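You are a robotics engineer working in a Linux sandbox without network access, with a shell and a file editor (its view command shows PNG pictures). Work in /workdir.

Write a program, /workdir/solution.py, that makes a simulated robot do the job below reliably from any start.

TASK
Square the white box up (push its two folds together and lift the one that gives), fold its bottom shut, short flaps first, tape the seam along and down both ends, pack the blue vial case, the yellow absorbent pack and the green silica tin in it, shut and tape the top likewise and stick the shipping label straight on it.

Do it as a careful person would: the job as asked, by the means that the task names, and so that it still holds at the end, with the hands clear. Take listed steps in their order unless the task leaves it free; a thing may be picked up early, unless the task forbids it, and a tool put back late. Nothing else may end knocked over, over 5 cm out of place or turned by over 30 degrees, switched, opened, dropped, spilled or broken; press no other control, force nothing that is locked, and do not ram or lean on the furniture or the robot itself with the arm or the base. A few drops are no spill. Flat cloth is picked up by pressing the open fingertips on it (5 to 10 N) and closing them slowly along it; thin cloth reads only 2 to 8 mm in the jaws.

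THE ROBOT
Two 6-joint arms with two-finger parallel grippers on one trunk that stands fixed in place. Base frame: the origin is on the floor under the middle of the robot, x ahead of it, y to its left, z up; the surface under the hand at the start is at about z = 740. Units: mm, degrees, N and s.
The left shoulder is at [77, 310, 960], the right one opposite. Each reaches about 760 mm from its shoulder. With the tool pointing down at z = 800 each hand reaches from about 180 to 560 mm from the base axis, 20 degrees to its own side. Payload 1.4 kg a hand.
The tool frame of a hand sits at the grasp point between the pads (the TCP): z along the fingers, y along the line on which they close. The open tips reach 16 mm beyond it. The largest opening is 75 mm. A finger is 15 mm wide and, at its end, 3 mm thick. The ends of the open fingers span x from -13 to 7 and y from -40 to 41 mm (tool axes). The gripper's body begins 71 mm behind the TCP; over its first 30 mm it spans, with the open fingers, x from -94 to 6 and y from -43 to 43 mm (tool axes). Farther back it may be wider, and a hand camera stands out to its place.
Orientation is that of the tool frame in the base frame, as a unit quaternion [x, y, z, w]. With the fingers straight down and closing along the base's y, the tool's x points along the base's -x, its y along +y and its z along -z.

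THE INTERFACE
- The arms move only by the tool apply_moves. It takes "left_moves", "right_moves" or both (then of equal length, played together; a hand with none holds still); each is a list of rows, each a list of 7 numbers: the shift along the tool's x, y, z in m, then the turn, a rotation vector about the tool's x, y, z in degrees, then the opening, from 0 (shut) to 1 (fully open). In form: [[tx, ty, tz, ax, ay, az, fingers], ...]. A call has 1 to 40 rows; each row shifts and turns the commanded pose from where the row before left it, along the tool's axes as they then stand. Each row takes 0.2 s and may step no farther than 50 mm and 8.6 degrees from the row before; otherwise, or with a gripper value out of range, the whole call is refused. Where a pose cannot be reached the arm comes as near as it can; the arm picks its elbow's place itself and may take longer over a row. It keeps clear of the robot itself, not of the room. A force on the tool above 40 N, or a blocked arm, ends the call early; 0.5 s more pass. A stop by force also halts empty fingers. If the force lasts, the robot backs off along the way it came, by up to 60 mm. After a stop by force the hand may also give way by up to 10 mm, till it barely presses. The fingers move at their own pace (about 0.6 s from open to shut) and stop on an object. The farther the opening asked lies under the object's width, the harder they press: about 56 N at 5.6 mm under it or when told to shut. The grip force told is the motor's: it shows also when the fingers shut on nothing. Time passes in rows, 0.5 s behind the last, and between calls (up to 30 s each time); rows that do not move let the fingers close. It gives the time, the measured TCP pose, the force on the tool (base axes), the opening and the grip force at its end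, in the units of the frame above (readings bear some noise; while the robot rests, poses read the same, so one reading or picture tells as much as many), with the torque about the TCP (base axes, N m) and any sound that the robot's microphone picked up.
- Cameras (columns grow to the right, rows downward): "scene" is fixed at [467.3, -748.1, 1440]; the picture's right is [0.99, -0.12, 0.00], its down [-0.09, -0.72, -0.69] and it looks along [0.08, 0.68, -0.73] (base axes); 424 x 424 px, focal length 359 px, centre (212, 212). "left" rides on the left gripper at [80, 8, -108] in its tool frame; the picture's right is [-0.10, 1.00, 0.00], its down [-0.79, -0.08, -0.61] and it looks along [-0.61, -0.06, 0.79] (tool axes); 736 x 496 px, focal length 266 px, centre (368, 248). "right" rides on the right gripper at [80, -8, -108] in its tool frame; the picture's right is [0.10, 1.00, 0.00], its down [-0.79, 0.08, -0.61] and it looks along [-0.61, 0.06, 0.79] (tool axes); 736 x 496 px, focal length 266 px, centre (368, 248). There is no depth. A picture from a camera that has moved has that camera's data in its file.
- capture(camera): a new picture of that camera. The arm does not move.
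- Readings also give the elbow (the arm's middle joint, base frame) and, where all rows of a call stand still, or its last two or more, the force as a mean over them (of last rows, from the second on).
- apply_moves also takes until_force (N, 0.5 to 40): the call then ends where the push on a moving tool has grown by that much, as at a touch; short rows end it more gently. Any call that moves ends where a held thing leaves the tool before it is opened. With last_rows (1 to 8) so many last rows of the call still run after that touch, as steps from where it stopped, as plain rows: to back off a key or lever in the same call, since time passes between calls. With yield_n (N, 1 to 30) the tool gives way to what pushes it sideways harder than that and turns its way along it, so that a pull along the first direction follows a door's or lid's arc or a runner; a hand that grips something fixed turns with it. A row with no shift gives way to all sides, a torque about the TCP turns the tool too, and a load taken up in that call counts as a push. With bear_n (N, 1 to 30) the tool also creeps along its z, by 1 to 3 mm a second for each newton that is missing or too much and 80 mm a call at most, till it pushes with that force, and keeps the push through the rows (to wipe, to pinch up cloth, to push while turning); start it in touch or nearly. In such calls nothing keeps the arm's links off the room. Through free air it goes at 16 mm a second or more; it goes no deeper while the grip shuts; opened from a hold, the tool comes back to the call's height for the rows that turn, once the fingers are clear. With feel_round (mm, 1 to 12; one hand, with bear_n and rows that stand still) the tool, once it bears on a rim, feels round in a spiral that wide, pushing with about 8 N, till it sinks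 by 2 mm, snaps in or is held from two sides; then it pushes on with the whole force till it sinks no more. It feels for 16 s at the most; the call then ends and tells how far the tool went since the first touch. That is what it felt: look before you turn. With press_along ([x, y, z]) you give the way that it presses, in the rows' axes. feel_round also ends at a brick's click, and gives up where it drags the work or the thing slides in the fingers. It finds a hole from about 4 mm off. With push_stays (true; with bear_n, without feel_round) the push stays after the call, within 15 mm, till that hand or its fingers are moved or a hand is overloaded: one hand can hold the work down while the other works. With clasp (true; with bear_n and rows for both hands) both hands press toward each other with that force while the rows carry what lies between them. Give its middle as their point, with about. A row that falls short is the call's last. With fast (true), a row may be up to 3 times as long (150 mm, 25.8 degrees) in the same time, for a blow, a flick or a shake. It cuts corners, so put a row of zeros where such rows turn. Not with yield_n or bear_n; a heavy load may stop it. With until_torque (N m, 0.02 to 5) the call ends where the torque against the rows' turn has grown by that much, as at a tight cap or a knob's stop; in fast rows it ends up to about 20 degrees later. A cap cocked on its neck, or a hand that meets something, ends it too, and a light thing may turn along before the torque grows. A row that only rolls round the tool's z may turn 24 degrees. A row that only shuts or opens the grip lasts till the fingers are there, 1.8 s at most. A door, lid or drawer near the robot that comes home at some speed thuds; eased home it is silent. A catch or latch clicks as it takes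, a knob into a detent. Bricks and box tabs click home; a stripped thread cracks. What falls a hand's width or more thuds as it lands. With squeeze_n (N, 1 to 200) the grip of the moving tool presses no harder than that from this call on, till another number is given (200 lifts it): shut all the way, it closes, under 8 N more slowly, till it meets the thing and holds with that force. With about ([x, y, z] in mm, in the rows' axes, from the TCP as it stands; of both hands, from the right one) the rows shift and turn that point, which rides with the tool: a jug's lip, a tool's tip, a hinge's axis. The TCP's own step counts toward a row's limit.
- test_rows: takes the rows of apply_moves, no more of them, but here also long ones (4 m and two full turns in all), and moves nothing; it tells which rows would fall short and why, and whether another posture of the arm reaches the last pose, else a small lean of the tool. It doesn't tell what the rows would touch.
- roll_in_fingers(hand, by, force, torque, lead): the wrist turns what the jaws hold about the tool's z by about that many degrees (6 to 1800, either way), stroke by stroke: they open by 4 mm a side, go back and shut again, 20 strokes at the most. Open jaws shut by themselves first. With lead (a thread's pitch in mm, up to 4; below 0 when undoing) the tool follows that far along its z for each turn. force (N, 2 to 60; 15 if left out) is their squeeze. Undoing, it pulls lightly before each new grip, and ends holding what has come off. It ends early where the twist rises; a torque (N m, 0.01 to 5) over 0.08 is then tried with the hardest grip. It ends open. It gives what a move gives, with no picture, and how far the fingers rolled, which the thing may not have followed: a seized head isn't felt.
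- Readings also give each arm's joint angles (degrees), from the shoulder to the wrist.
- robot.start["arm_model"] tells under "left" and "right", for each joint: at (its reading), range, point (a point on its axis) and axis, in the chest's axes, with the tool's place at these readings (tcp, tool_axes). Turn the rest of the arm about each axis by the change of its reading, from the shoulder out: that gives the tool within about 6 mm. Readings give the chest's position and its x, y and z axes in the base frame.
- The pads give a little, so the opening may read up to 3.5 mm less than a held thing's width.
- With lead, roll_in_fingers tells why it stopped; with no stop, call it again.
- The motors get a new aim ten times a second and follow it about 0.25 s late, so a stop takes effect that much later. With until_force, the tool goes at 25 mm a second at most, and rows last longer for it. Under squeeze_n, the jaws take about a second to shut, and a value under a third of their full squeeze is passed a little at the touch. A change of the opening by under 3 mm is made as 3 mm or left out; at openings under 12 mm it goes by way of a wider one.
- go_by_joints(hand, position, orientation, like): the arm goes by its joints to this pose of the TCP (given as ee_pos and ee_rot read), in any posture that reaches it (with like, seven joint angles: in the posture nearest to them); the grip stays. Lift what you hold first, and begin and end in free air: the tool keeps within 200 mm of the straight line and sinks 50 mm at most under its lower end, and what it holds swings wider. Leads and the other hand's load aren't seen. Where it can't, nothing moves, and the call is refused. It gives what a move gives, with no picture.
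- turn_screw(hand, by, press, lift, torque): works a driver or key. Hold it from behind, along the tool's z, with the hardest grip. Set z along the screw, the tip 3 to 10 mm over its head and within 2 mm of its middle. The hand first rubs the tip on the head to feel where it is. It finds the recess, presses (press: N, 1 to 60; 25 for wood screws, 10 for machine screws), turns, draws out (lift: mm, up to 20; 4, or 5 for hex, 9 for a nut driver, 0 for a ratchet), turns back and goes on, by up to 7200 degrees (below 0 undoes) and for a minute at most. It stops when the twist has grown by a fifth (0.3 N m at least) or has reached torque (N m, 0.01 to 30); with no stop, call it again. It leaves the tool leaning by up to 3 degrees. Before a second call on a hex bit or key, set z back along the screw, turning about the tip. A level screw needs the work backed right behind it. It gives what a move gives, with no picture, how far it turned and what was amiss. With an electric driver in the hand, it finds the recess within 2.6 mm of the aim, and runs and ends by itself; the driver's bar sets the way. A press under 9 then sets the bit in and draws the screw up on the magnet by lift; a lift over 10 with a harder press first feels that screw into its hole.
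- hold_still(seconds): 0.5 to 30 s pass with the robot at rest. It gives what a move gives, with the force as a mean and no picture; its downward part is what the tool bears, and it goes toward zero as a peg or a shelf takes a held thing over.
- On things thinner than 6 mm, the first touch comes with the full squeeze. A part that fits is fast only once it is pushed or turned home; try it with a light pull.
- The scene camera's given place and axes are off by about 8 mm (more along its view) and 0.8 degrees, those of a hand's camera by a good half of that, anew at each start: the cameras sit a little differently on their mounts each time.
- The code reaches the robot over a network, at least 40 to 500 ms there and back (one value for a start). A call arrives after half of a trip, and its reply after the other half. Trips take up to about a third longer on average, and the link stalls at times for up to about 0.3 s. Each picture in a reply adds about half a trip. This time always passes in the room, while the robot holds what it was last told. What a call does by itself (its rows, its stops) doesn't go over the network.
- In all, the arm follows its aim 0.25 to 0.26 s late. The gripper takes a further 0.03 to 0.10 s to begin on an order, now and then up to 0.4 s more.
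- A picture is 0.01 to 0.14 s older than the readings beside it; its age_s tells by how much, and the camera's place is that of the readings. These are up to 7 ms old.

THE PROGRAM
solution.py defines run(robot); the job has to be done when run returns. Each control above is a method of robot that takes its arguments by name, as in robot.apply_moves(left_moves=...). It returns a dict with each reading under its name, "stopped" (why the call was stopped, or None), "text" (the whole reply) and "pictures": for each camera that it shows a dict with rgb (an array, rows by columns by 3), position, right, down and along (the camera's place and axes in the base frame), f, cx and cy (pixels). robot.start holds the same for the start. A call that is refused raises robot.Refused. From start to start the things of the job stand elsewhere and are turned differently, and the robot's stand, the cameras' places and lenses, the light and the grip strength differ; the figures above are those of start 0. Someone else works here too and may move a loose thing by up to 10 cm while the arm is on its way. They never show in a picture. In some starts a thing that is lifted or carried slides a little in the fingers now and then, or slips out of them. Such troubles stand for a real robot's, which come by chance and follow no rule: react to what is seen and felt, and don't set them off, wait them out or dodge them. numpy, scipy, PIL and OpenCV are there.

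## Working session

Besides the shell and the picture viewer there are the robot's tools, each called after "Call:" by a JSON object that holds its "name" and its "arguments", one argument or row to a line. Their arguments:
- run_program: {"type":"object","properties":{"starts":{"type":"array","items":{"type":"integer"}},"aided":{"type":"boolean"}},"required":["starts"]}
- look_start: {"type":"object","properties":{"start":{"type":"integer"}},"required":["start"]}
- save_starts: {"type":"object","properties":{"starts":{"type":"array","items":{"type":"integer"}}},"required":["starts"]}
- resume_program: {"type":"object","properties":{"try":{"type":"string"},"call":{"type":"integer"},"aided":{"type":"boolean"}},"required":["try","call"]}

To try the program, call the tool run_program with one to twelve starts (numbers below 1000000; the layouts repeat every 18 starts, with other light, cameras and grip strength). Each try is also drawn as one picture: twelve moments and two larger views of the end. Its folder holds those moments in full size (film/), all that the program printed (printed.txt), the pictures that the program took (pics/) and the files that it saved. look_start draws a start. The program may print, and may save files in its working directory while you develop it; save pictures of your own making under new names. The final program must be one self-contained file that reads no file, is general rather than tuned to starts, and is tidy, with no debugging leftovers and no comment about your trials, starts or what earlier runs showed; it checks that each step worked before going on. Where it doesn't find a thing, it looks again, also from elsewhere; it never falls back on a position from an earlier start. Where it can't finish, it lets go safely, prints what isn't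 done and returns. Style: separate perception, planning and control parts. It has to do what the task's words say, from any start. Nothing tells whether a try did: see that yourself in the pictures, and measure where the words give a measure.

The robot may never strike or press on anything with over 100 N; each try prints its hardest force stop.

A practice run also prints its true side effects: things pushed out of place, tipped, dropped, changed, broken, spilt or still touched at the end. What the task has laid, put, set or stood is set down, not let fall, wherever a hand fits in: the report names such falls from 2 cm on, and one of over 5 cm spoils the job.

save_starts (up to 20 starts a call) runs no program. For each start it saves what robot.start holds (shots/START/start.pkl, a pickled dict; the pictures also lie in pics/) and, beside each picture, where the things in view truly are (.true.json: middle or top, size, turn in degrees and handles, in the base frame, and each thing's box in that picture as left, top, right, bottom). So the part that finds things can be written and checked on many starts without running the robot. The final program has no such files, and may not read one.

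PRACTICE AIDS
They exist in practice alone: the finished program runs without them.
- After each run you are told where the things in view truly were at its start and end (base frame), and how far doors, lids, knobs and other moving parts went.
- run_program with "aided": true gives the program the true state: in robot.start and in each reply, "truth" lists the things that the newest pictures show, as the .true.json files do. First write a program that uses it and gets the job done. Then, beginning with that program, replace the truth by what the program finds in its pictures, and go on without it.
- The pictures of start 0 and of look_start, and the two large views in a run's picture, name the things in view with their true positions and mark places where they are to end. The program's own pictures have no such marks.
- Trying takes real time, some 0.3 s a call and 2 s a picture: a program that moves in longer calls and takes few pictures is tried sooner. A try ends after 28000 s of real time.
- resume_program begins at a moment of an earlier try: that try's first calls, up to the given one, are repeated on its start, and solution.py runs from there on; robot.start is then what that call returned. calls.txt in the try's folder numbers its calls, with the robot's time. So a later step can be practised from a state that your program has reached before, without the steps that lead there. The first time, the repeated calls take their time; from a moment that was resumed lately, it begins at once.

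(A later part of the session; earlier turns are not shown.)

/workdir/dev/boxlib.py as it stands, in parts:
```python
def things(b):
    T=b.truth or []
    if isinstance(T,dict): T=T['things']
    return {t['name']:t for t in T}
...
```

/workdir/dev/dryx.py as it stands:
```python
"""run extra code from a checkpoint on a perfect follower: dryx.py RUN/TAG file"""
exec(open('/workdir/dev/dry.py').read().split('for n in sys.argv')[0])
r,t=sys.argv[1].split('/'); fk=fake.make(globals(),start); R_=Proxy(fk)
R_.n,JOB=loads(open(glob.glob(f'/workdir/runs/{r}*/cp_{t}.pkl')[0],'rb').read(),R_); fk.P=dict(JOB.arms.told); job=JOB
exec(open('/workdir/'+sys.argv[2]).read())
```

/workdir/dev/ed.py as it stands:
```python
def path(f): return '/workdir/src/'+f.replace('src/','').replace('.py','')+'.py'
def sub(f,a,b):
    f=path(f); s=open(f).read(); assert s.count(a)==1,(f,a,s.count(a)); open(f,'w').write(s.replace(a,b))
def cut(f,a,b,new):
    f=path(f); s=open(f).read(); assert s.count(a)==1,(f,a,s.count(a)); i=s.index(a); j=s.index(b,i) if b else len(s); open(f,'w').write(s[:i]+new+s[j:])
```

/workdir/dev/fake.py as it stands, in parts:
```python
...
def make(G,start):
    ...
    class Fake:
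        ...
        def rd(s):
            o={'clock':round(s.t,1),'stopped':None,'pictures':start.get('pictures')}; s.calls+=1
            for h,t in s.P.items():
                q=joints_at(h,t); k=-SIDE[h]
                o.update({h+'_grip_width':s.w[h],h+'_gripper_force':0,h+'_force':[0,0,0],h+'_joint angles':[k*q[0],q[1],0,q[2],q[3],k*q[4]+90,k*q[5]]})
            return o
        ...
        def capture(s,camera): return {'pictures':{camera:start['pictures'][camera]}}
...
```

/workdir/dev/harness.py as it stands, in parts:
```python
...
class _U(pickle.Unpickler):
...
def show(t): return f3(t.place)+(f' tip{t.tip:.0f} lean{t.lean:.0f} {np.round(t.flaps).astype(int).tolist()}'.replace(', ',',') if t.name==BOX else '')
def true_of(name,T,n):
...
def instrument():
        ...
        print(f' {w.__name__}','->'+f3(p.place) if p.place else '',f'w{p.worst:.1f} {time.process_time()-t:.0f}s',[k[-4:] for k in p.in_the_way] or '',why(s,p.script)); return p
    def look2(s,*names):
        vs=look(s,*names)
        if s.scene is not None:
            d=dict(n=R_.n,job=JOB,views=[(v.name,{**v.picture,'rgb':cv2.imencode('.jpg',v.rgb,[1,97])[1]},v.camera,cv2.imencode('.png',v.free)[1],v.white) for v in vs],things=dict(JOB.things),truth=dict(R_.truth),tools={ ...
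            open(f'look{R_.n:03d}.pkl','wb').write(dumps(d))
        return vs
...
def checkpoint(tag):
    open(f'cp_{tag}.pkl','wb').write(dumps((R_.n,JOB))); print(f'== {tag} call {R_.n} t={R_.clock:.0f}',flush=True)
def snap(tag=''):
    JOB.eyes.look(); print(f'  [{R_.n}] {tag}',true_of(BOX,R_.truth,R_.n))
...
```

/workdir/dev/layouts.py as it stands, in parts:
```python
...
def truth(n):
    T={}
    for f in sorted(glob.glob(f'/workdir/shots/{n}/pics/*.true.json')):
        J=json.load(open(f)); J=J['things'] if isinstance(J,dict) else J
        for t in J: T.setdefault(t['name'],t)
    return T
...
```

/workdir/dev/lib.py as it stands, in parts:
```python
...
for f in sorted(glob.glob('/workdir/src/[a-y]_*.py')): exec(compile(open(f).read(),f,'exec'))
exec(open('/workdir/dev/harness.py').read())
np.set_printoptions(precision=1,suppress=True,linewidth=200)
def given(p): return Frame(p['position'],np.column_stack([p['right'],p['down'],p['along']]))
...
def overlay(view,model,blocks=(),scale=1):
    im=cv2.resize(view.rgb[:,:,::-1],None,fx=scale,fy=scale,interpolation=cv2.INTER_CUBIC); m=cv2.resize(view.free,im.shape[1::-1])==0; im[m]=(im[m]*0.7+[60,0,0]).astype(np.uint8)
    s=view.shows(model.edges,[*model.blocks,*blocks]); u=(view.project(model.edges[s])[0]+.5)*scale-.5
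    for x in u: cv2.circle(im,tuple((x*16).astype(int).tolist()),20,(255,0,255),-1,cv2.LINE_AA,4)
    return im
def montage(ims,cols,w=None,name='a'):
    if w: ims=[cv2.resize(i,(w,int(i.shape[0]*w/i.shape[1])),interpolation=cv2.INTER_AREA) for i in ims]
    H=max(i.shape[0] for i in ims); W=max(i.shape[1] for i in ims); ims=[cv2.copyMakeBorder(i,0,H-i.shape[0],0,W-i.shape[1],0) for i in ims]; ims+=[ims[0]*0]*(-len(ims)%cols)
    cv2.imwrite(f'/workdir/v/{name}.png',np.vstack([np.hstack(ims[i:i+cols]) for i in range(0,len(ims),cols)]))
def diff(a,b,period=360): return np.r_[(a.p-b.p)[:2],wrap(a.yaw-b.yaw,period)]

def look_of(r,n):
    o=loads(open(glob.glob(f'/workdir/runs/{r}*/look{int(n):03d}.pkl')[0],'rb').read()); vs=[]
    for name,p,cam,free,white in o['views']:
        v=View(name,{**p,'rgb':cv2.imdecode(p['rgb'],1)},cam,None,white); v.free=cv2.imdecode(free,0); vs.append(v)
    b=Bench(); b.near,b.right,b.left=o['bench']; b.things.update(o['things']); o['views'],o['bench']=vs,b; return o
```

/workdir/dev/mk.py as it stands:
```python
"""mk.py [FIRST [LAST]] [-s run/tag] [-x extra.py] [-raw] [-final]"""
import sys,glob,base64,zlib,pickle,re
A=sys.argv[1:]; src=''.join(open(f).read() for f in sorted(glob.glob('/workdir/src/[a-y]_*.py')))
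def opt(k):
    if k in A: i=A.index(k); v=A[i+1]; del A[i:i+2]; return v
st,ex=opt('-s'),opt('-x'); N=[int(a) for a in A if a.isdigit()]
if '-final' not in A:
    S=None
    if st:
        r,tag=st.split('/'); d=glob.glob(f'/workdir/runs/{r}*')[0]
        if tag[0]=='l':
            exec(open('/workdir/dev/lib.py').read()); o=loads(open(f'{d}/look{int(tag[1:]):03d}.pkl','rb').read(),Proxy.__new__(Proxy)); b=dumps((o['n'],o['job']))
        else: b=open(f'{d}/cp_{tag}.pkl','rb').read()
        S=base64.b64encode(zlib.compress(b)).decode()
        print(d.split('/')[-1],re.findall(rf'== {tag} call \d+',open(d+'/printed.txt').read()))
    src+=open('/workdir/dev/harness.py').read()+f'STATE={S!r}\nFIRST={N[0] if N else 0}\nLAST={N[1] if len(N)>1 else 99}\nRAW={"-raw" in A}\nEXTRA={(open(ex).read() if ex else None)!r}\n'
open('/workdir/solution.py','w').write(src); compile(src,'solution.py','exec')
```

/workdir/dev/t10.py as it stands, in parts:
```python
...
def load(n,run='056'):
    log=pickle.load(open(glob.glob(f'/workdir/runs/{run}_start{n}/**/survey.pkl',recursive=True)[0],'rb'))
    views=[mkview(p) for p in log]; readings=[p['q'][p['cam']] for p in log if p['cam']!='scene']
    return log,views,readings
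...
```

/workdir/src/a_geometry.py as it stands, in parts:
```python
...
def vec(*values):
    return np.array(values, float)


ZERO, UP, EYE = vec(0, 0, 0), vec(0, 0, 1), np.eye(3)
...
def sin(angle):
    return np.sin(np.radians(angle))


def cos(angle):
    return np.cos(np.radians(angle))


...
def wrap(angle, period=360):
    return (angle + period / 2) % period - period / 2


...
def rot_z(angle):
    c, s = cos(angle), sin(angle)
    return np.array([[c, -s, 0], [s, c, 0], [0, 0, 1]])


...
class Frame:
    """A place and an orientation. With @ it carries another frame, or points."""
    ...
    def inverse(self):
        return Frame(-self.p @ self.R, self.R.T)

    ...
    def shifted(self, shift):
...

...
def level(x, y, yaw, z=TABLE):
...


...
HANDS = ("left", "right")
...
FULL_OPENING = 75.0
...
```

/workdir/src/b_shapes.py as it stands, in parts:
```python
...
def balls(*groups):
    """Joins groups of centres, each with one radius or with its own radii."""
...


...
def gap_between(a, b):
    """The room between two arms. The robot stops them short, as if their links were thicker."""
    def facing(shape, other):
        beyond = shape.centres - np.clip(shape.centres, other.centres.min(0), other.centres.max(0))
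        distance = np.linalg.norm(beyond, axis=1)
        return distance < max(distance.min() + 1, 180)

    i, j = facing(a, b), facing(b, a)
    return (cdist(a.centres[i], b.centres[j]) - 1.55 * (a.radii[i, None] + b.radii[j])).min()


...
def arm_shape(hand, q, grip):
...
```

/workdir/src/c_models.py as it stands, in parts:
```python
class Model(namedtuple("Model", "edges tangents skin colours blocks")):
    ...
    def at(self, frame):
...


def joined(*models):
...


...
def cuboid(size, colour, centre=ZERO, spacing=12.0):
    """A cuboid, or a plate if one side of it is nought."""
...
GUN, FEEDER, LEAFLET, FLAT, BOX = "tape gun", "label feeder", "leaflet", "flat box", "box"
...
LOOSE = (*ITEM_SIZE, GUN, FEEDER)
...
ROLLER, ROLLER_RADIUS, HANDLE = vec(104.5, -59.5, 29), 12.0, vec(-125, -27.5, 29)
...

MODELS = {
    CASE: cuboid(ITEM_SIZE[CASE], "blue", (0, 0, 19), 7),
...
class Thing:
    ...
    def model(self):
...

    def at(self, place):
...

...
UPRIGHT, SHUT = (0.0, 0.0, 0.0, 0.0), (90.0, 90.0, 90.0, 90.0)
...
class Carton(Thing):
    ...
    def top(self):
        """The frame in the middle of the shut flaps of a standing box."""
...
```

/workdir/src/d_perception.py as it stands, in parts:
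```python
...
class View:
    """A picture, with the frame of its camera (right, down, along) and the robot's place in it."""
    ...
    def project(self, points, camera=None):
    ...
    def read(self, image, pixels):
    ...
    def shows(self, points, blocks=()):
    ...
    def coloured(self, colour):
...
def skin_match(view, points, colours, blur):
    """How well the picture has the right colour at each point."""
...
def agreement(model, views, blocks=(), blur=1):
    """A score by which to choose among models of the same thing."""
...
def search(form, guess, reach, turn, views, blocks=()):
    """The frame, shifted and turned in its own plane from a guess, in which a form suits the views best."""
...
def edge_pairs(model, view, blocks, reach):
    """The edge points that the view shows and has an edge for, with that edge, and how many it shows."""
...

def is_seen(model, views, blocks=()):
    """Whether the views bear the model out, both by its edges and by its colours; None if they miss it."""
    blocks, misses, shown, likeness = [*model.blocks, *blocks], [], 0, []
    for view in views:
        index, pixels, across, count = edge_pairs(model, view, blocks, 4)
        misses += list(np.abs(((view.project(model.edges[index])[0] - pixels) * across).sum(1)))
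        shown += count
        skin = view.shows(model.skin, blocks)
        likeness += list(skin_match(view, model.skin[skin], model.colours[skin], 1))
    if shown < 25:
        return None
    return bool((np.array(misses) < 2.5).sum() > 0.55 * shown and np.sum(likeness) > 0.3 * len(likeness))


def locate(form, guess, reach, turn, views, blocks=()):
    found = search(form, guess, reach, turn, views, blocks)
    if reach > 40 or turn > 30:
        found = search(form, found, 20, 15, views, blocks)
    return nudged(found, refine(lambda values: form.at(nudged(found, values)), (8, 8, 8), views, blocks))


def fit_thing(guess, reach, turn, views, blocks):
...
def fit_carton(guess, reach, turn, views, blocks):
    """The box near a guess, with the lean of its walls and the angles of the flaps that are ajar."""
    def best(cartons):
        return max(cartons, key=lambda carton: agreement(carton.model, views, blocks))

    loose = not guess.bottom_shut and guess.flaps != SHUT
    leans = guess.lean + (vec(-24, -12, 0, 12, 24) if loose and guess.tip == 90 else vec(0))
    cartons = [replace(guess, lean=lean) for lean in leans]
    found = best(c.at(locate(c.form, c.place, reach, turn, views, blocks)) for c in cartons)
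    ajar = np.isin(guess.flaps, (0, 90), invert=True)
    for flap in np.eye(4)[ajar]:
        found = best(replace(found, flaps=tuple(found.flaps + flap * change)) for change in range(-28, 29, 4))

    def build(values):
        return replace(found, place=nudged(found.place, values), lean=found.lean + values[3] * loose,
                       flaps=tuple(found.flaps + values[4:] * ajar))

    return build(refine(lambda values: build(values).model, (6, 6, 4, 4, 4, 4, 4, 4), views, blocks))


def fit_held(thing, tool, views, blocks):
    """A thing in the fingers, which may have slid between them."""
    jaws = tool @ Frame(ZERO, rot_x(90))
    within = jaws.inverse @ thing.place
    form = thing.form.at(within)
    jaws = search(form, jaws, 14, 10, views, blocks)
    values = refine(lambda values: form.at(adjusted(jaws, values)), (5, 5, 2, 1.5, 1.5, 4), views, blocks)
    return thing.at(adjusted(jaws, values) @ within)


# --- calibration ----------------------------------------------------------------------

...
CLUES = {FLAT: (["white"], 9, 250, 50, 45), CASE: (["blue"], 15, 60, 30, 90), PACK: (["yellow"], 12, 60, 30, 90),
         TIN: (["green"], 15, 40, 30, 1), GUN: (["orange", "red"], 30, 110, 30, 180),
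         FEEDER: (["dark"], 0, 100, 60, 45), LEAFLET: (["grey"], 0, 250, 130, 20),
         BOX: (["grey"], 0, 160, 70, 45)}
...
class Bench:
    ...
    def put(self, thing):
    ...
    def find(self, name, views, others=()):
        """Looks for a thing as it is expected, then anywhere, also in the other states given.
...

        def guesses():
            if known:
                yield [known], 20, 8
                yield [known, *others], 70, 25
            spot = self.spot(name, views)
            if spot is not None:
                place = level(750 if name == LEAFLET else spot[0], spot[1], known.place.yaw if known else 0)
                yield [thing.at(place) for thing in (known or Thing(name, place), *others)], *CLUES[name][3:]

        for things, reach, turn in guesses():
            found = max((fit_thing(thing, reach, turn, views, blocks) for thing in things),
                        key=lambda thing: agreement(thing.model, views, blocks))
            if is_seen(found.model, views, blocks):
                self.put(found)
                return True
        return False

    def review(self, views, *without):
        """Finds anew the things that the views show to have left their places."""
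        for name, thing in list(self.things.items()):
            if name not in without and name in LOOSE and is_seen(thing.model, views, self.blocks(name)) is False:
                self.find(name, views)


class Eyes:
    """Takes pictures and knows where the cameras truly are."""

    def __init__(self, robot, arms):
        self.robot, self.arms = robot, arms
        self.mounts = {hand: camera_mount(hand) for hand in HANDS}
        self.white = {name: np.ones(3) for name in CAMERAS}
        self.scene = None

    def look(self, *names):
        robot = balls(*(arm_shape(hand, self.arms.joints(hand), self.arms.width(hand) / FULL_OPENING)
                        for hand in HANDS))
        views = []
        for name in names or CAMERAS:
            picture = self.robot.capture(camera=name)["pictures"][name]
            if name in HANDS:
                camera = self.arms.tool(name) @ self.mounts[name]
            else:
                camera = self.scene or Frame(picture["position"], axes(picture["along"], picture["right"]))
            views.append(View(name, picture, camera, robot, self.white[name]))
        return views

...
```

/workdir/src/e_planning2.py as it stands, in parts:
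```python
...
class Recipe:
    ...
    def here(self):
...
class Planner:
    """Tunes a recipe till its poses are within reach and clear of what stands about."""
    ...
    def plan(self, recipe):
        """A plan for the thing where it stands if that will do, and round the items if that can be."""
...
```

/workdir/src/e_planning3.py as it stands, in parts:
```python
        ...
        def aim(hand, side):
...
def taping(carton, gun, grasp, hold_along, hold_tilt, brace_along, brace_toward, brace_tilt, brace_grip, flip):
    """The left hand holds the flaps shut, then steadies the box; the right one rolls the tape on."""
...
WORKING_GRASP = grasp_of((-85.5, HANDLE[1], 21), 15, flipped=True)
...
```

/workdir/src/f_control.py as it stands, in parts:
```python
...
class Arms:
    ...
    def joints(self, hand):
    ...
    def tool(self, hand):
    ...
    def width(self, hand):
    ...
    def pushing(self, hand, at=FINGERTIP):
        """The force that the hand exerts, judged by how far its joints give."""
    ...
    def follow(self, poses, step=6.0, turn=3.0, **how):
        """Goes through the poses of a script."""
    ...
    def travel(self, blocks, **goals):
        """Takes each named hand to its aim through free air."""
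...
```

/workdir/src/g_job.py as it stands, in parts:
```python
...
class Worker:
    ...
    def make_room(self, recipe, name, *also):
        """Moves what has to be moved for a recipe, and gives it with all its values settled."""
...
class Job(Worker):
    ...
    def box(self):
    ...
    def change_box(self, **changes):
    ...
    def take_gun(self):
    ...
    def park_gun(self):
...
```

```bash
cd /workdir && sed -i 's/1.55 \* (a.radii/1.7 * (a.radii/' src/b_shapes.py && cat > dev/x1.py <<'EOF'
job=JOB
if not job.arms.load['right']:
    job.make_room(taping.given(grasp=WORKING_GRASP), BOX, GUN); job.take_gun(); checkpoint('d')
gun, grasp, _ = job.arms.load["right"]
recipe = taping.given(grasp=grasp).here()
recipe = recipe.given(**Planner(job.bench, job.box, gun).plan(recipe).values); print({k:round(float(v),1) for k,v in recipe.write.keywords.items() if k!='grasp'})
job.travel(**recipe(job.box, gun)["ready"][0].aims)
script = recipe(job.box, gun)
def rep(tag):
    R_.capture(camera='scene'); top=job.box.top; a=job.arms.aim['right']; t=job.arms.tool('right'); g=R_.truth.get('red tape gun',{'centre':(0,0,0)})
    est=(t@grasp.inverse)@vec(-37.5,-8.5,29)
    print(tag,'aim',(top.inverse@(a.tool@a.at)).round(),'is',(top.inverse@(t@a.at)).round(),'push',(top.R.T@job.arms.pushing('right',a.at)).round(),'gunerr',(top.R.T@(vec(*g['centre'])-est)).round(),true_of(BOX,R_.truth,R_.n)[:18])
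snap('ready')
job.arms.follow(script['hold'],5); snap('hold'); checkpoint('hold')
for name in ('wall','start','brace','finish','cut','leave'):
    for k,p in enumerate([[p] for p in script[name]] if name in ('finish',) else [script[name]]):
        job.arms.follow(p,8 if name in ('brace','leave') else 4); rep(f'{name}{k}')
    if name in ('brace','leave'): checkpoint(name)
job.change_box(flaps=SHUT)
snap()
job.park_gun()
EOF
sed -i "s/o={'clock':round(s.t,1),/o={'text':'','clock':round(s.t,1),/" dev/fake.py; OMP_NUM_THREADS=1 python dev/dryx.py 075/c dev/x1.py 2>&1 | cut -c1-150 | grep -v aim; python dev/mk.py 99 99 -s 075/c -x dev/x1.py
```

```text
   here (497,-90,133) arms@finish24=12 held@finish24=10 trunk/0@finish24=4
 taping ->(496,-170,129) w4.1 8s  arms@finish24=3 held@finish21=4
 shifting  w0.0 0s  
 taping  w4.3 11s  arms@finish24=3 held@finish21=4
 parking_gun  w0.0 0s  
 parking_gun  w0.0 0s  
 taking_gun  w0.0 0s  
== d call 224 t=41
 taping  w3.8 2s  arms@finish24=3 held@finish21=4
{'hold_along': 77.9, 'hold_tilt': 36.7, 'brace_along': 62.0, 'brace_toward': 128.6, 'brace_tilt': 76.0, 'brace_grip': 0.6, 'flip': 0.0}
== hold call 226 t=52
== brace call 234 t=81
== leave call 254 t=117
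075_start4 ['== c call 203']
```

Call:
{"name": "resume_program", "arguments": {
  "try": "runs/075_start4",
  "call": 203,
  "aided": true
}}

```text
start 4: the program ran to its end; ended at 611 s after 86 calls; force stops 0; side effects: none; picture: runs/082_start4/film.png
truly, at the start (base frame, mm): white box middle [495.0, -25.0, 742.0], turned -90.0 degrees; blue vial case middle [490.0, 277.0, 759.0], turned 91.0 degrees; white box inside top [450.0, -25.0, 818.0], turned -90.0 degrees; yellow absorbent pack middle [490.0, 149.0, 755.0], turned -100.0 degrees; green silica tin middle [400.0, -365.0, 758.0], turned -90.0 degrees; shipping label middle [615.0, 240.0, 815.0], turned -90.0 degrees; white box back bottom flap middle [406.0, -175.0, 751.0], turned to 0.0 degrees (shut 90.0, open 0.0); white box right bottom flap middle [410.0, -210.0, 744.0], turned to -0.0 degrees (shut 90.0, open 0.0); white box front bottom flap middle [406.0, -25.0, 742.0], turned to 0.0 degrees (shut 90.0, open 0.0); white box left bottom flap middle [410.0, 10.0, 748.0], turned to 0.0 degrees (shut 90.0, open 0.0); white box back wall middle [495.0, -175.0, 751.0], turned to 178.0 degrees (shut 90.0, open 0.0); white box left wall middle [495.0, 10.0, 748.0], turned to 2.0 degrees (shut 90.0, open 0.0); white box right wall middle [495.0, -210.0, 744.0], turned to 2.0 degrees (shut 90.0, open 0.0); label feeder middle [641.0, 240.0, 777.0], turned -90.0 degrees; white box left top flap middle [580.0, 10.0, 748.0], turned to 0.0 degrees (shut 90.0, open 0.0); white box back top flap middle [584.0, -175.0, 751.0], turned to 0.0 degrees (shut 90.0, open 0.0)
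truly, at the end (base frame, mm): white box middle [426.0, -218.0, 866.0], turned -52.0 degrees; blue vial case middle [440.0, 450.0, 759.0], turned 92.0 degrees; white box inside top [487.0, -171.0, 911.0], turned -52.0 degrees; yellow absorbent pack middle [382.0, 564.0, 755.0], turned -84.0 degrees; green silica tin middle [400.0, -365.0, 758.0], turned -90.0 degrees; shipping label middle [615.0, 240.0, 815.0], turned -90.0 degrees; red tape gun middle [499.0, -455.0, 769.0], turned 60.0 degrees; white box right wall middle [556.0, -262.0, 866.0], turned to 88.0 degrees (shut 90.0, open 0.0); white box right top flap middle [556.0, -262.0, 782.0], turned to -0.0 degrees (shut 90.0, open 0.0); white box right bottom flap middle [534.0, -231.0, 913.0], turned to 90.0 degrees (shut 90.0, open 0.0); white box front top flap middle [427.0, -217.0, 778.0], turned to 2.7 degrees (shut 90.0, open 0.0); white box front bottom flap middle [456.0, -195.0, 917.0], turned to 90.3 degrees (shut 90.0, open 0.0); white box left wall middle [420.0, -84.0, 866.0], turned to 88.0 degrees (shut 90.0, open 0.0); white box left bottom flap middle [442.0, -115.0, 913.0], turned to 90.0 degrees (shut 90.0, open 0.0); white box back bottom flap middle [520.0, -152.0, 917.0], turned to 90.3 degrees (shut 90.0, open 0.0); white box left top flap middle [420.0, -84.0, 782.0], turned to 0.0 degrees (shut 90.0, open 0.0)
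truly, parts that move: white box back bottom flap turns from 90 (shut) to 0 (open) degrees: 0 at the start, 0 to 90.4 on the way, 90.3 at the end; white box right bottom flap turns from 90 (shut) to 0 (open) degrees: -0 at the start, -0 to 90.6 on the way, 90 at the end; white box front bottom flap turns from 90 (shut) to 0 (open) degrees: 0 at the start, 0 to 90.4 on the way, 90.3 at the end; white box left bottom flap turns from 90 (shut) to 0 (open) degrees: 0 at the start, 0 to 90.6 on the way, 90 at the end; white box back wall turns from 90 (shut) to 0 (open) degrees: 178 at the start, 91.3 to 178 on the way, 92 at the end; white box left wall turns from 90 (shut) to 0 (open) degrees: 2 at the start, 2 to 88.7 on the way, 88 at the end; white box right wall turns from 90 (shut) to 0 (open) degrees: 2 at the start, 2 to 88.7 on the way, 88 at the end; white box left top flap turns from 90 (shut) to 0 (open) degrees: 0 at the start, 0 to 0 on the way, 0 at the end
gun (575,-426,11) T (564,-431,10) z769 0s
 parking_gun  w0.0 0s  
  [223] pe gun (576,-425,11) T (564,-431,10) z769 1s
  [234] pe gun (518,-414,61) T (513,-422,60) z769 1s
 taking_gun  w0.0 0s  
  [238] pe gun (515,-419,60) T (513,-422,60) z769 1s
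== d call 242 t=498
 taping  w4.7 8s  arms@finish24=4 held@finish21=5
{'hold_along': 66.7, 'hold_tilt': 38.0, 'brace_along': 62.0, 'brace_toward': 130.7, 'brace_tilt': 76.0, 'brace_grip': 0.6, 'flip': 0.0}
  [246] ready (488,-172,126) z866 tip180 wall88 rb88 lb88 fb45 bb47
  [250] hold (488,-172,126) z866 tip180 wall88 rb90 lb90 fb90 bb90
== hold call 250 t=518
  [251] heard rip, rip stopped None
wall0 aim [-126.    0.  -14.] is [-123.    0.  -14.] push [3. 0. 5.] gunerr [-3. 12. -5.] (488,-172,127) z86
  [253] heard rip, rip, rip stopped None
  [254] heard rip, rip stopped None
start0 aim [-25.   0.  12.] is [-29.  -2.  15.] push [-0. -2. -4.] gunerr [-0. 10. -4.] (488,-172,127) z86
brace0 aim [-25.   0.  12.] is [-29.  -1.  14.] push [-0. -2. -4.] gunerr [ 0.  9. -3.] (488,-172,127) z86
== brace call 258 t=549
  [259] heard rip, rip, rip stopped None
finish0 aim [40.  0. 12.] is [38. -1. 16.] push [-1. -3. -5.] gunerr [ 0.  8. -4.] (488,-172,127) z86
  [261] heard rip, rip, rip stopped None
finish1 aim [80.  0. 12.] is [79.  4. 15.] push [-3. -6. -7.] gunerr [-0.  8. -6.] (488,-172,127) z86
  [263] heard rip stopped None
finish2 aim [108.   0.  12.] is [106.   5.  16.] push [ 1. -1. -1.] gunerr [-1.  8. -7.] (488,-172,127) z86
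finish3 aim [120.   0.  12.] is [127.   2.   6.] push [2. 1. 6.] gunerr [-0.  7. -8.] (488,-172,127) z86
finish4 aim [134.   0.  12.] is [139.  -0.  13.] push [2. 0. 5.] gunerr [-2.  8. -8.] (488,-172,127) z86
finish5 aim [134.   0.  -8.] is [137.   1.  -7.] push [2. 0. 5.] gunerr [-2.  8. -7.] (488,-172,127) z86
  [271] heard rip stopped None
finish6 aim [126.   0.  -8.] is [126.   4.  -4.] push [-4. -2.  4.] gunerr [ 1.  8. -7.] (488,-173,126) z86
  [273] heard rip, rip stopped None
finish7 aim [126.   0. -54.] is [128.   1. -49.] push [-5. -2.  3.] gunerr [-1.  9. -7.] (488,-173,126) z86
  [275] heard snap stopped None
cut0 aim [126.   0. -54.] is [128.  -4. -46.] push [-7. -7. -4.] gunerr [ 4.  7. -7.] (488,-173,126) z86
leave0 aim [146.   0.  45.] is [150.  -2.  49.] push [-2. -3.  1.] gunerr [ 4.  5. -8.] (488,-173,126) z86
== leave call 278 t=589
  [281]  (488,-173,126) z866 tip180 wall88 rb90 lb90 fb90 bb90
  [289] pe gun (514,-413,60) T (510,-418,60) z769 1s
== 99 call 289 t=610
```

```bash
cd /workdir && cat dev/vl.py; python dev/vl.py 082 250 281 -w 736 -c ls -k 2
```

```text
"""vl.py RUN N [N..] [-w width] [-c cams] [-n]: the views of a look, with what was believed before it"""
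exec(open('/workdir/dev/lib.py').read())
A=sys.argv[1:]
def opt(k,d):
    if k in A: i=A.index(k); v=A[i+1]; del A[i:i+2]; return v
    return d
w=int(opt('-w',480)); cams=opt('-c','lrs'); cols=int(opt('-k',len(cams))); bare='-n' in A; A=[a for a in A if a!='-n']; ims=[]
for n in A[1:]:
    o=look_of(A[0],n); ts=list(o['things'].values())+[l.thing.at(o['tools'][h]@l.grasp.inverse) for h,l in o['load'].items() if l]
    m=joined(*(t.model for t in ts))
    for v in o['views']:
        if v.name[0] in cams:
            im=v.rgb[:,:,::-1].copy() if bare else overlay(v,m)
            if v.name=='scene': im=cv2.resize(im[110:340,50:391],(736,496),interpolation=cv2.INTER_CUBIC)
            cv2.putText(im,f'{n}{v.name[0]}',(5,25),0,0.9,(0,255,255),2); ims.append(im)
montage(ims,cols,w)
```

View /workdir/v/a.png

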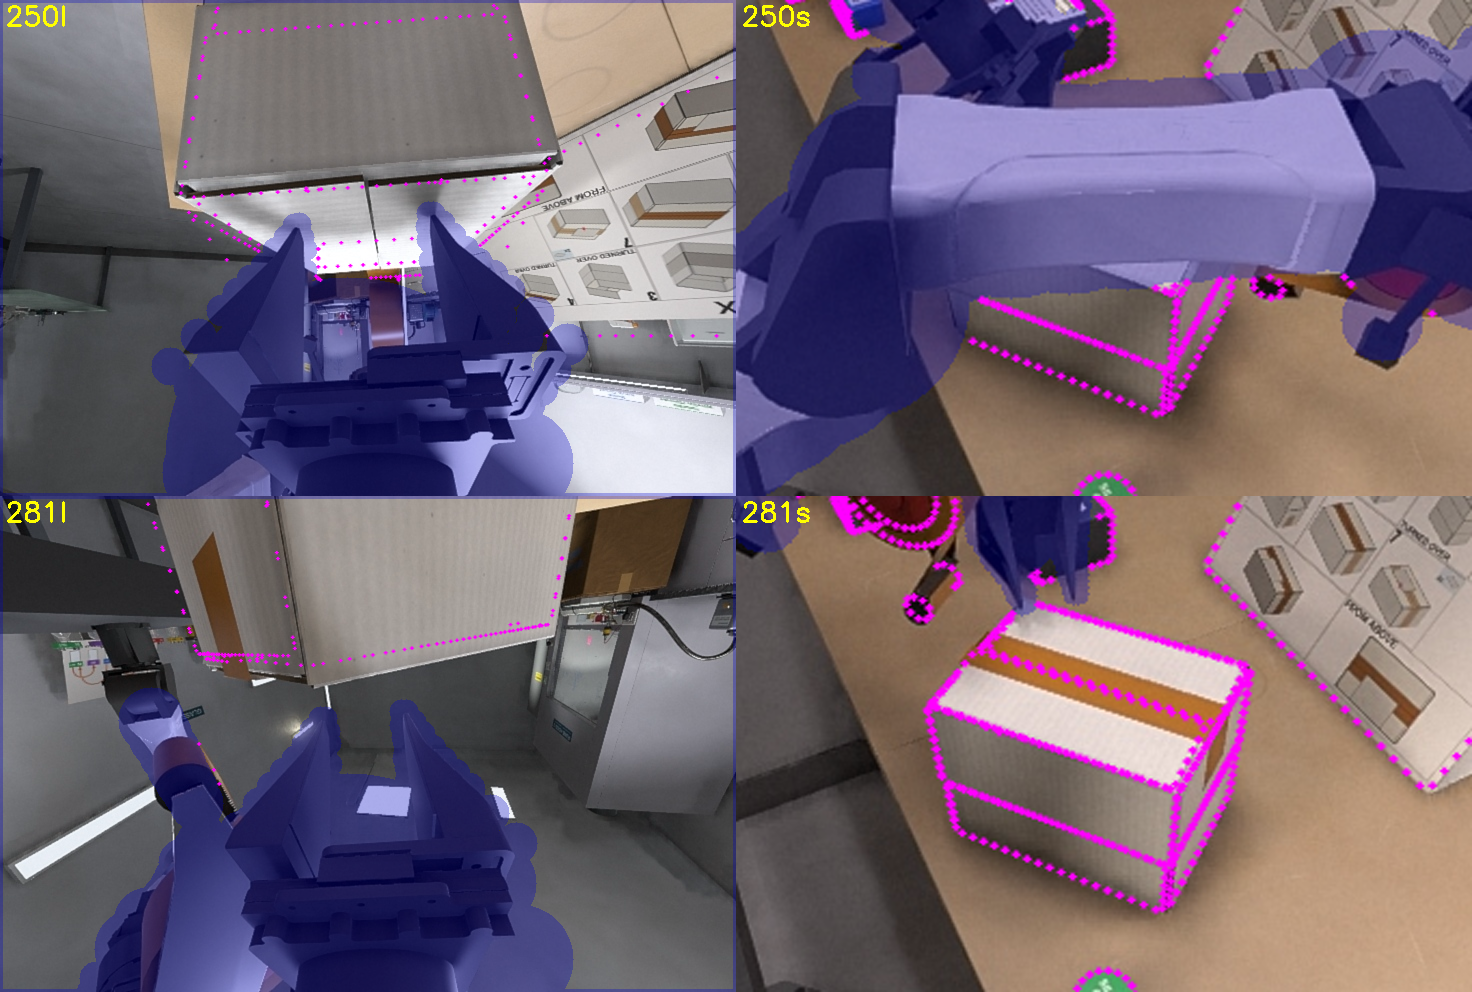

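```bash
cd /workdir && cat > dev/t.py <<'EOF'
exec(open('dev/lib.py').read())
a=look_of('082',281)['views']; b=look_of('082',250)['views']; c=look_of('082',289)['views']
z=lambda v,x,y,w,h,s: cv2.resize(v.rgb[y:y+h,x:x+w,::-1],None,fx=s,fy=s,interpolation=cv2.INTER_CUBIC)
montage([z(a[2],130,150,170,150,3),z(a[0],160,10,200,200,2.25),z(b[0],280,160,200,200,2.25)],3)
EOF
python dev/t.py; ls runs/082_start4/film
```

```text
00_405s.png
01_437s.png
02_468s.png
03_491s.png
04_518s.png
05_537s.png
06_562s.png
07_569s.png
08_573s.png
09_578s.png
10_590s.png
11_611s.png
```

View /workdir/v/a.png

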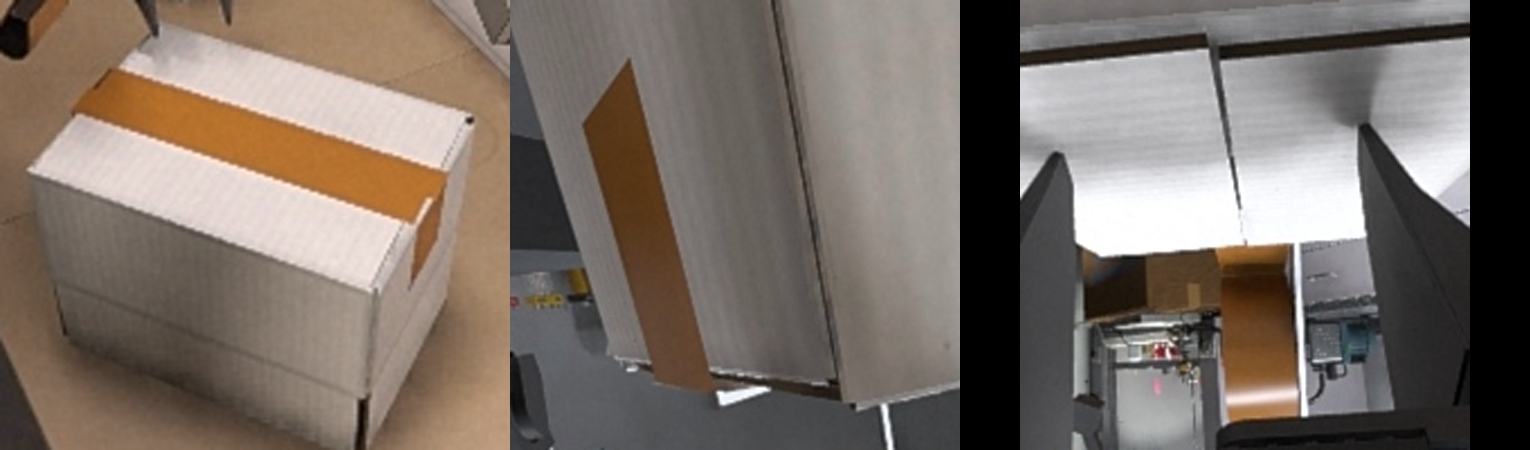

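```bash
cd /workdir && python dev/vl.py 082 246 -w 736 -c ls -k 2
```

```text
(no output)
```

View /workdir/v/a.png

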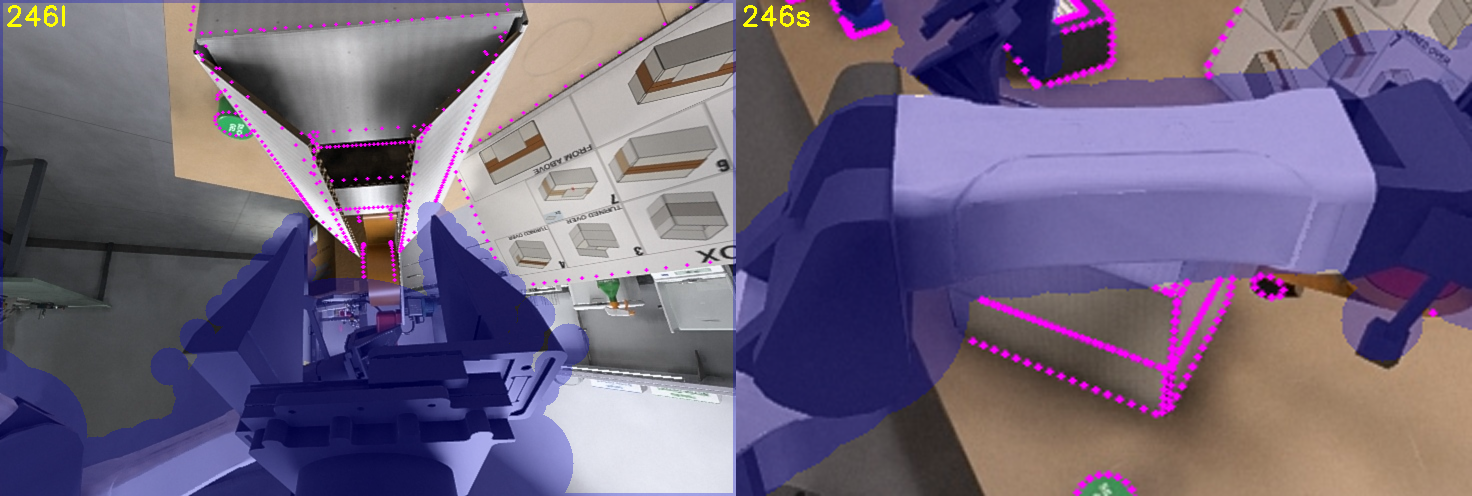

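```bash
cd /workdir && cat > dev/tp.py <<'EOF'
exec(open('dev/lib.py').read())
import re
def truth_place(o,name):
    s=true_of(name,o['truth'],o['n']); m=re.match(r'\((-?\d+),(-?\d+),(-?\d+)\)',s)
    return m and level(*map(float,m.groups()))
def support(model,views,blocks,tol=2.5):
    blocks,misses,shown=[*model.blocks,*blocks],[],0
    for view in views:
        index,pixels,across,count=edge_pairs(model,view,blocks,4)
        misses+=list(np.abs(((view.project(model.edges[index])[0]-pixels)*across).sum(1))); shown+=count
    return np.array([(np.array(misses)<t).sum()/max(shown,1) for t in (2.5,1.2)]),shown
def cases(name,runs):
    for r in runs:
        for f in sorted(glob.glob(f'runs/{r}*/look*.pkl')):
            try: o=look_of(r,f[-7:-4])
            except Exception: continue
            t=o['things'].get(name); p=t and truth_place(o,name)
            if p and len(o['views'])==3: yield r,o,t,p
EOF
cat > dev/t.py <<'EOF'
exec(open('dev/tp.py').read())
rng=np.random.default_rng(0)
for r,o,t,p in cases(BOX,['070','075','082']):
    d=diff(t.place,p,180)
    if np.abs(d).max()>25: continue
    b=o['bench'].blocks(BOX); V=o['views']
    f=fit_carton(t,20,8,V,b); s,n=support(f.model,V,b); out=f"{r}/{o['n']} tip{t.tip:.0f} prior{d.round()} fit{diff(f.place,p,180).round()} {(s*100).round()} n{n} ag{agreement(f.model,V,b):.0f} |"
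    for k in range(3):
        a=rng.uniform(0,360); g=t.at(t.place.shifted(vec(cos(a),sin(a),0)*rng.uniform(35,90)))
        f=fit_carton(g,20,8,V,b); s,n=support(f.model,V,b)
        if np.abs(diff(f.place,p,180)).max()>8: out+=f" {(s*100).round()}{agreement(f.model,V,b):.0f}"
    print(out.replace('. ',' ').replace('.]',']'))
EOF
OMP_NUM_THREADS=1 python dev/t.py
```

```text
070/105 tip90 prior[1 6 1] fit[ 5  8 -0] [83 63] n362 ag-25 | [38 24]-201
070/109 tip90 prior[1 6 1] fit[0 5 1] [92 75] n1066 ag177 | [60 44]-192 [68 48]-140
070/116 tip90 prior[-2  4  2] fit[4 5 1] [77 53] n370 ag-68 | [37 21]-210
070/120 tip90 prior[-2  4  2] fit[-0  7  1] [93 76] n1073 ag207 | [69 53]51 [73 52]13
070/124 tip90 prior[-0  7  1] fit[-0  7  0] [81 55] n1296 ag-84 | [67 46]-216 [62 41]-198
070/136 tip0 prior[6 4 1] fit[1 2 1] [85 64] n896 ag247 | [32 20]-178 [67 42]72
070/140 tip0 prior[1 2 1] fit[1 2 1] [81 61] n809 ag224 | [29 17]11 [43 25]5 [67 44]135
070/148 tip0 prior[-2  4  2] fit[1 4 3] [81 58] n909 ag241 | [57 33]71 [36 23]-32 [48 28]59
070/152 tip0 prior[1 4 3] fit[4 2 2] [83 61] n481 ag182 | [33 24]-67
070/159 tip0 prior[ 4 -0  1] fit[4 5 1] [81 60] n427 ag92 | [45 29]-76
070/163 tip0 prior[4 6 1] fit[2 5 1] [89 70] n636 ag208 | [31 18]-151 [49 34]-15
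070/174 tip0 prior[3 7 3] fit[1 8 4] [90 66] n661 ag173 | [61 43]-20 [90 66]173 [56 41]28
070/179 tip0 prior[3 7 3] fit[1 8 4] [93 67] n645 ag180 | [48 31]-36 [88 63]157 [59 43]40
070/190 tip0 prior[3 7 3] fit[1 7 4] [91 69] n642 ag185 | [68 50]-31 [50 33]-5
070/194 tip0 prior[3 7 3] fit[3 5 4] [92 70] n600 ag180 | [57 42]-28 [52 38]-24 [60 42]43
075/197 tip0 prior[4 7 0] fit[3 6 1] [77 63] n735 ag195 | [41 24]-151 [26 17]-219 [30 18]-193
075/203 tip0 prior[5 6 1] fit[3 4 2] [78 64] n719 ag195 | [36 21]-82 [44 36]-132
075/207 tip0 prior[ 3  6 -0] fit[1 5 0] [92 70] n583 ag182 | [48 33]-99 [63 41]35 [48 33]-32
075/212 tip0 prior[ 3  6 -0] fit[ 1  5 -0] [92 74] n598 ag197 | [57 37]-46
075/223 tip0 prior[3 4 2] fit[2 3 2] [93 68] n537 ag182 |
075/227 tip0 prior[3 4 2] fit[2 4 2] [93 71] n591 ag197 | [63 46]41 [71 50]58
075/235 tip0 prior[3 4 2] fit[12 -6 -3] [72 46] n369 ag-15 | [73 46]-15 [59 39]-16 [65 45]-38
075/239 tip0 prior[13 -8 -4] fit[1 1 2] [78 66] n339 ag58 | [65 41]-43 [72 45]-22
075/243 tip0 prior[12 -6 -4] fit[5 7 3] [85 65] n208 ag63 | [54 36]-25 [45 33]-14 [60 41]-6
082/207 tip0 prior[3 4 2] fit[3 4 2] [79 60] n516 ag72 | [51 35]-50 [36 20]-141 [52 36]-50
082/214 tip0 prior[8 2 3] fit[4 2 2] [77 58] n470 ag48 | [41 26]-57 [41 23]-96 [42 26]-63
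082/218 tip0 prior[4 3 3] fit[5 3 3] [89 65] n584 ag122 | [61 44]-1
082/223 tip0 prior[4 3 3] fit[4 3 3] [88 62] n594 ag117 | [44 28]-56 [46 29]-194
082/234 tip0 prior[4 5 1] fit[3 4 1] [87 62] n595 ag127 | [72 48]18 [56 41]-74
082/238 tip0 prior[4 5 1] fit[4 4 1] [91 68] n620 ag168 | [68 44]-19 [53 36]-2 [57 40]-73
082/246 tip0 prior[4 3 3] fit[2 1 3] [75 62] n343 ag56 | [74 57]21 [54 40]-28
082/250 tip0 prior[4 3 3] fit[ 2 15  8] [67 46] n266 ag44 | [55 39]15 [56 37]-22 [50 30]22
082/281 tip0 prior[4 4 3] fit[7 4 3] [74 55] n471 ag99 | [46 34]-50 [40 26]-107
082/289 tip0 prior[4 7 1] fit[4 7 1] [77 61] n605 ag158 | [52 31]-52
```

```bash
cd /workdir && cat > dev/t.py <<'EOF'
from ed import *
f='src/d_perception.py'
cut(f,'def is_seen(model','def locate(form','''# The shares of a model's edges that must be found in the views to accept it, and to look no further.
LIKELY, SURE = 0.56, 0.78


def support(model, views, blocks=()):
    """The share of a model's edges that the views bear out, none if its colours are amiss, and how many they show."""
    blocks, misses, shown, likeness = [*model.blocks, *blocks], [], 0, []
    for view in views:
        index, pixels, across, count = edge_pairs(model, view, blocks, 4)
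        misses += list(np.abs(((view.project(model.edges[index])[0] - pixels) * across).sum(1)))
        shown += count
        skin = view.shows(model.skin, blocks)
        likeness += list(skin_match(view, model.skin[skin], model.colours[skin], 1))
    found = np.clip((4.0 - np.array(misses)) / 2.8, 0, 1).sum()
    return found / max(shown, 25) * (np.sum(likeness) > 0.3 * len(likeness)), shown


def share_coloured(points, colour, views, blocks):
    """The share of the points, as often as they are seen, that have a colour; None if hardly any is seen."""
    seen = np.concatenate([view.read(view.coloured(colour), view.project(points[view.shows(points, blocks)])[0])
                           for view in views])
    return seen.mean() if len(seen) > len(points) / 2 else None


''')
sub(f,'''    found = search(form, guess, reach, turn, views, blocks)
    if reach > 40''','''    found = search(form, guess, reach, turn, views, blocks) if reach else guess
    if reach > 40''')
cut(f,'def fit_held(','# --- calibration','''def fit_across(model, direction, views, blocks):
    """How far in a direction a model has to be shifted to suit the views."""
    def suits(shift):
        return agreement(model.at(Frame(direction * shift)), views, blocks, 2)

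    return max(range(-30, 31), key=suits)


''')
sub(f,'''        found = best(replace(found, flaps=tuple(found.flaps + flap * change)) for change in range(-28, 29, 4))''',
'''        found = best(replace(found, flaps=tuple(np.minimum(found.flaps + flap * change, 96)))
                     for change in range(-28, 29, 4))''')
cut(f,'''        def guesses():
            if known:''','''class Eyes:''','''        def guesses():
            if known:
                yield [(known, 0, 0), (known, 20, 8)]
                yield [(thing, 105, 25) for thing in (known, *others)]
            spot = self.spot(name, views)
            if spot is not None:
                place = level(750 if name == LEAFLET else spot[0], spot[1], known.place.yaw if known else 0)
                yield [(thing.at(place), *CLUES[name][3:]) for thing in (known or Thing(name, place), *others)]

        best, most = None, 0
        for group in guesses():
            for guess in group:
                thing = fit_thing(*guess, views, blocks)
                share, shown = support(thing.model, views, blocks)
                if share > LIKELY and (share - 0.45) * shown > 1.1 * most:
                    best, most, sure = thing, (share - 0.45) * shown, share > SURE
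            if best and sure:
                break
        if best:
            self.put(best)
        return bool(best)

    def review(self, views, *without):
        """Finds anew the things that the views show to have left their places."""
        for name, thing in list(self.things.items()):
            if name not in without and name in LOOSE:
                share, shown = support(thing.model, views, self.blocks(name))
                if shown > 25 and share < LIKELY:
                    self.find(name, views)


''')
sub(f,'''    def look(self, *names):
        robot = balls(*(arm_shape(hand, self.arms.joints(hand), self.arms.width(hand) / FULL_OPENING)
                        for hand in HANDS))''','''    def look(self, *names, hiding=HANDS):
        """Views from the cameras named, or from all, without the parts in which the hiding arms show."""
        robot = balls(*(arm_shape(hand, self.arms.joints(hand), self.arms.width(hand) / FULL_OPENING)
                        for hand in hiding))''')
sub('src/c_models.py','''MODELS = {''','''# The tape on its way from the roll to the roller.
LOOSE_TAPE = cuboid((106, 0, 48), "orange", spacing=5).at(Frame((52, -63, 29), rot_z(-9.5)))
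MODELS = {''')
sub('dev/harness.py','''    def look2(s,*names):
        vs=look(s,*names)''','''    def look2(s,*names,**k):
        vs=look(s,*names,**k)''')
EOF
PYTHONPATH=dev python dev/t.py; cat > dev/t.py <<'EOF'
exec(open('dev/tp.py').read())
ims=[]
for r,n in (('082',246),('075',235),('075',239)):
    o=look_of(r,n); job=o['job']; v=o['views'][0]
    v=View('left',v.picture,v.camera,arm_shape('left',job.arms.joints('left'),1.0),v.white)
    gun,grasp,_=o['load']['right']; place=o['tools']['right']@grasp.inverse; box=o['things'][BOX]
    b=fit_carton(box,0,0,[v],[]); m=LOOSE_TAPE.at(place)
    s=fit_across(m,place.R[:,2],[v],b.model.blocks)
    print(show(box),show(b),support(b.model,[v]),s,'roller in seen box',b.top.inverse@(place@(ROLLER+UP*s)), support(m.at(Frame(place.R[:,2]*s)),[v],b.model.blocks))
    g=o['truth'].get('red tape gun'); tp=truth_place(o,BOX); tp=tp@Frame(ZERO,rot_z(180*(abs(wrap(tp.yaw-box.place.yaw))>90))); print('true gun Y',(tp.inverse@vec(*g['centre']))[1])
    ims.append(overlay(v,joined(b.model,m.at(Frame(place.R[:,2]*s))),scale=2)[:700,400:1100])
montage(ims,3,500)
EOF
OMP_NUM_THREADS=1 python dev/t.py
```

```text
Traceback (most recent call last):
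  File "/workdir/dev/t.py", line 85, in <module>
    sub('dev/harness.py','''    def look2(s,*names):
    ~~~^^^^^^^^^^^^^^^^^^^^^^^^^^^^^^^^^^^^^^^^^^^^^
  File "/workdir/dev/ed.py", line 3, in sub
    f=path(f); s=open(f).read(); assert s.count(a)==1,(f,a,s.count(a)); open(f,'w').write(s.replace(a,b))
                 ~~~~^^^
FileNotFoundError: [Errno 2] No such file or directory: '/workdir/src/dev/harness.py'
Traceback (most recent call last):
  File "/workdir/dev/t.py", line 9, in <module>
    print(show(box),show(b),support(b.model,[v]),s,'roller in seen box',b.top.inverse@(place@(ROLLER+UP*s)), support(m.at(Frame(place.R[:,2]*s)),[v],b.model.blocks))
                            ~~~~~~~^^^^^^^^^^^^^
TypeError: support() missing 1 required positional argument: 'blocks'
```

View /workdir/v/a.png

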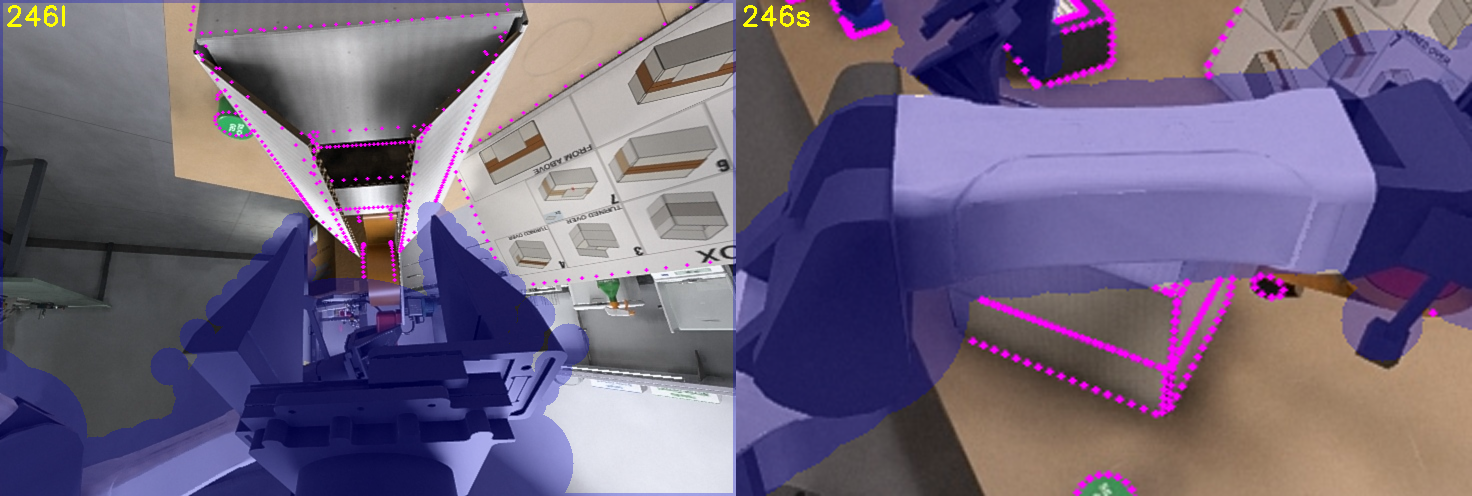

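```bash
cd /workdir && cat dev/ed.py; sed -i 's/def look2(s,\*names):/def look2(s,*names,**k):/; s/vs=look(s,\*names)/vs=look(s,*names,**k)/' dev/harness.py && sed -i '/^def support/,/return np.array/d' dev/tp.py && OMP_NUM_THREADS=1 python dev/t.py
```

```text
def path(f): return '/workdir/src/'+f.replace('src/','').replace('.py','')+'.py'
def sub(f,a,b):
    f=path(f); s=open(f).read(); assert s.count(a)==1,(f,a,s.count(a)); open(f,'w').write(s.replace(a,b))
def cut(f,a,b,new):
    f=path(f); s=open(f).read(); assert s.count(a)==1,(f,a,s.count(a)); i=s.index(a); j=s.index(b,i) if b else len(s); open(f,'w').write(s[:i]+new+s[j:])
(492,-169,129) tip0 lean3 [90,90,42,40] (490,-171,128) tip0 lean1 [90,90,43,39] (np.float64(0.5966446717466813), 242) -6 roller in seen box [-164.7   -9.1  -21.2] (np.float64(0.9129794532325777), 57)
true gun Y -7.5499401333671585
(497,-90,133) tip0 lean2 [90,90,50,46] (496,-90,133) tip0 lean2 [90,90,42,74] (np.float64(0.6036190825195072), 179) -5 roller in seen box [-166.    -5.5  -23.6] (np.float64(0.8451248895614087), 46)
true gun Y -1.8785371451679111
(507,-102,127) tip0 lean5 [90,90,41,22] (509,-103,128) tip0 lean3 [90,90,54,47] (np.float64(0.629935549479524), 134) -9 roller in seen box [-161.2   -6.3  -26.5] (np.float64(0.8247262729474601), 48)
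true gun Y 20.75791632384147
```

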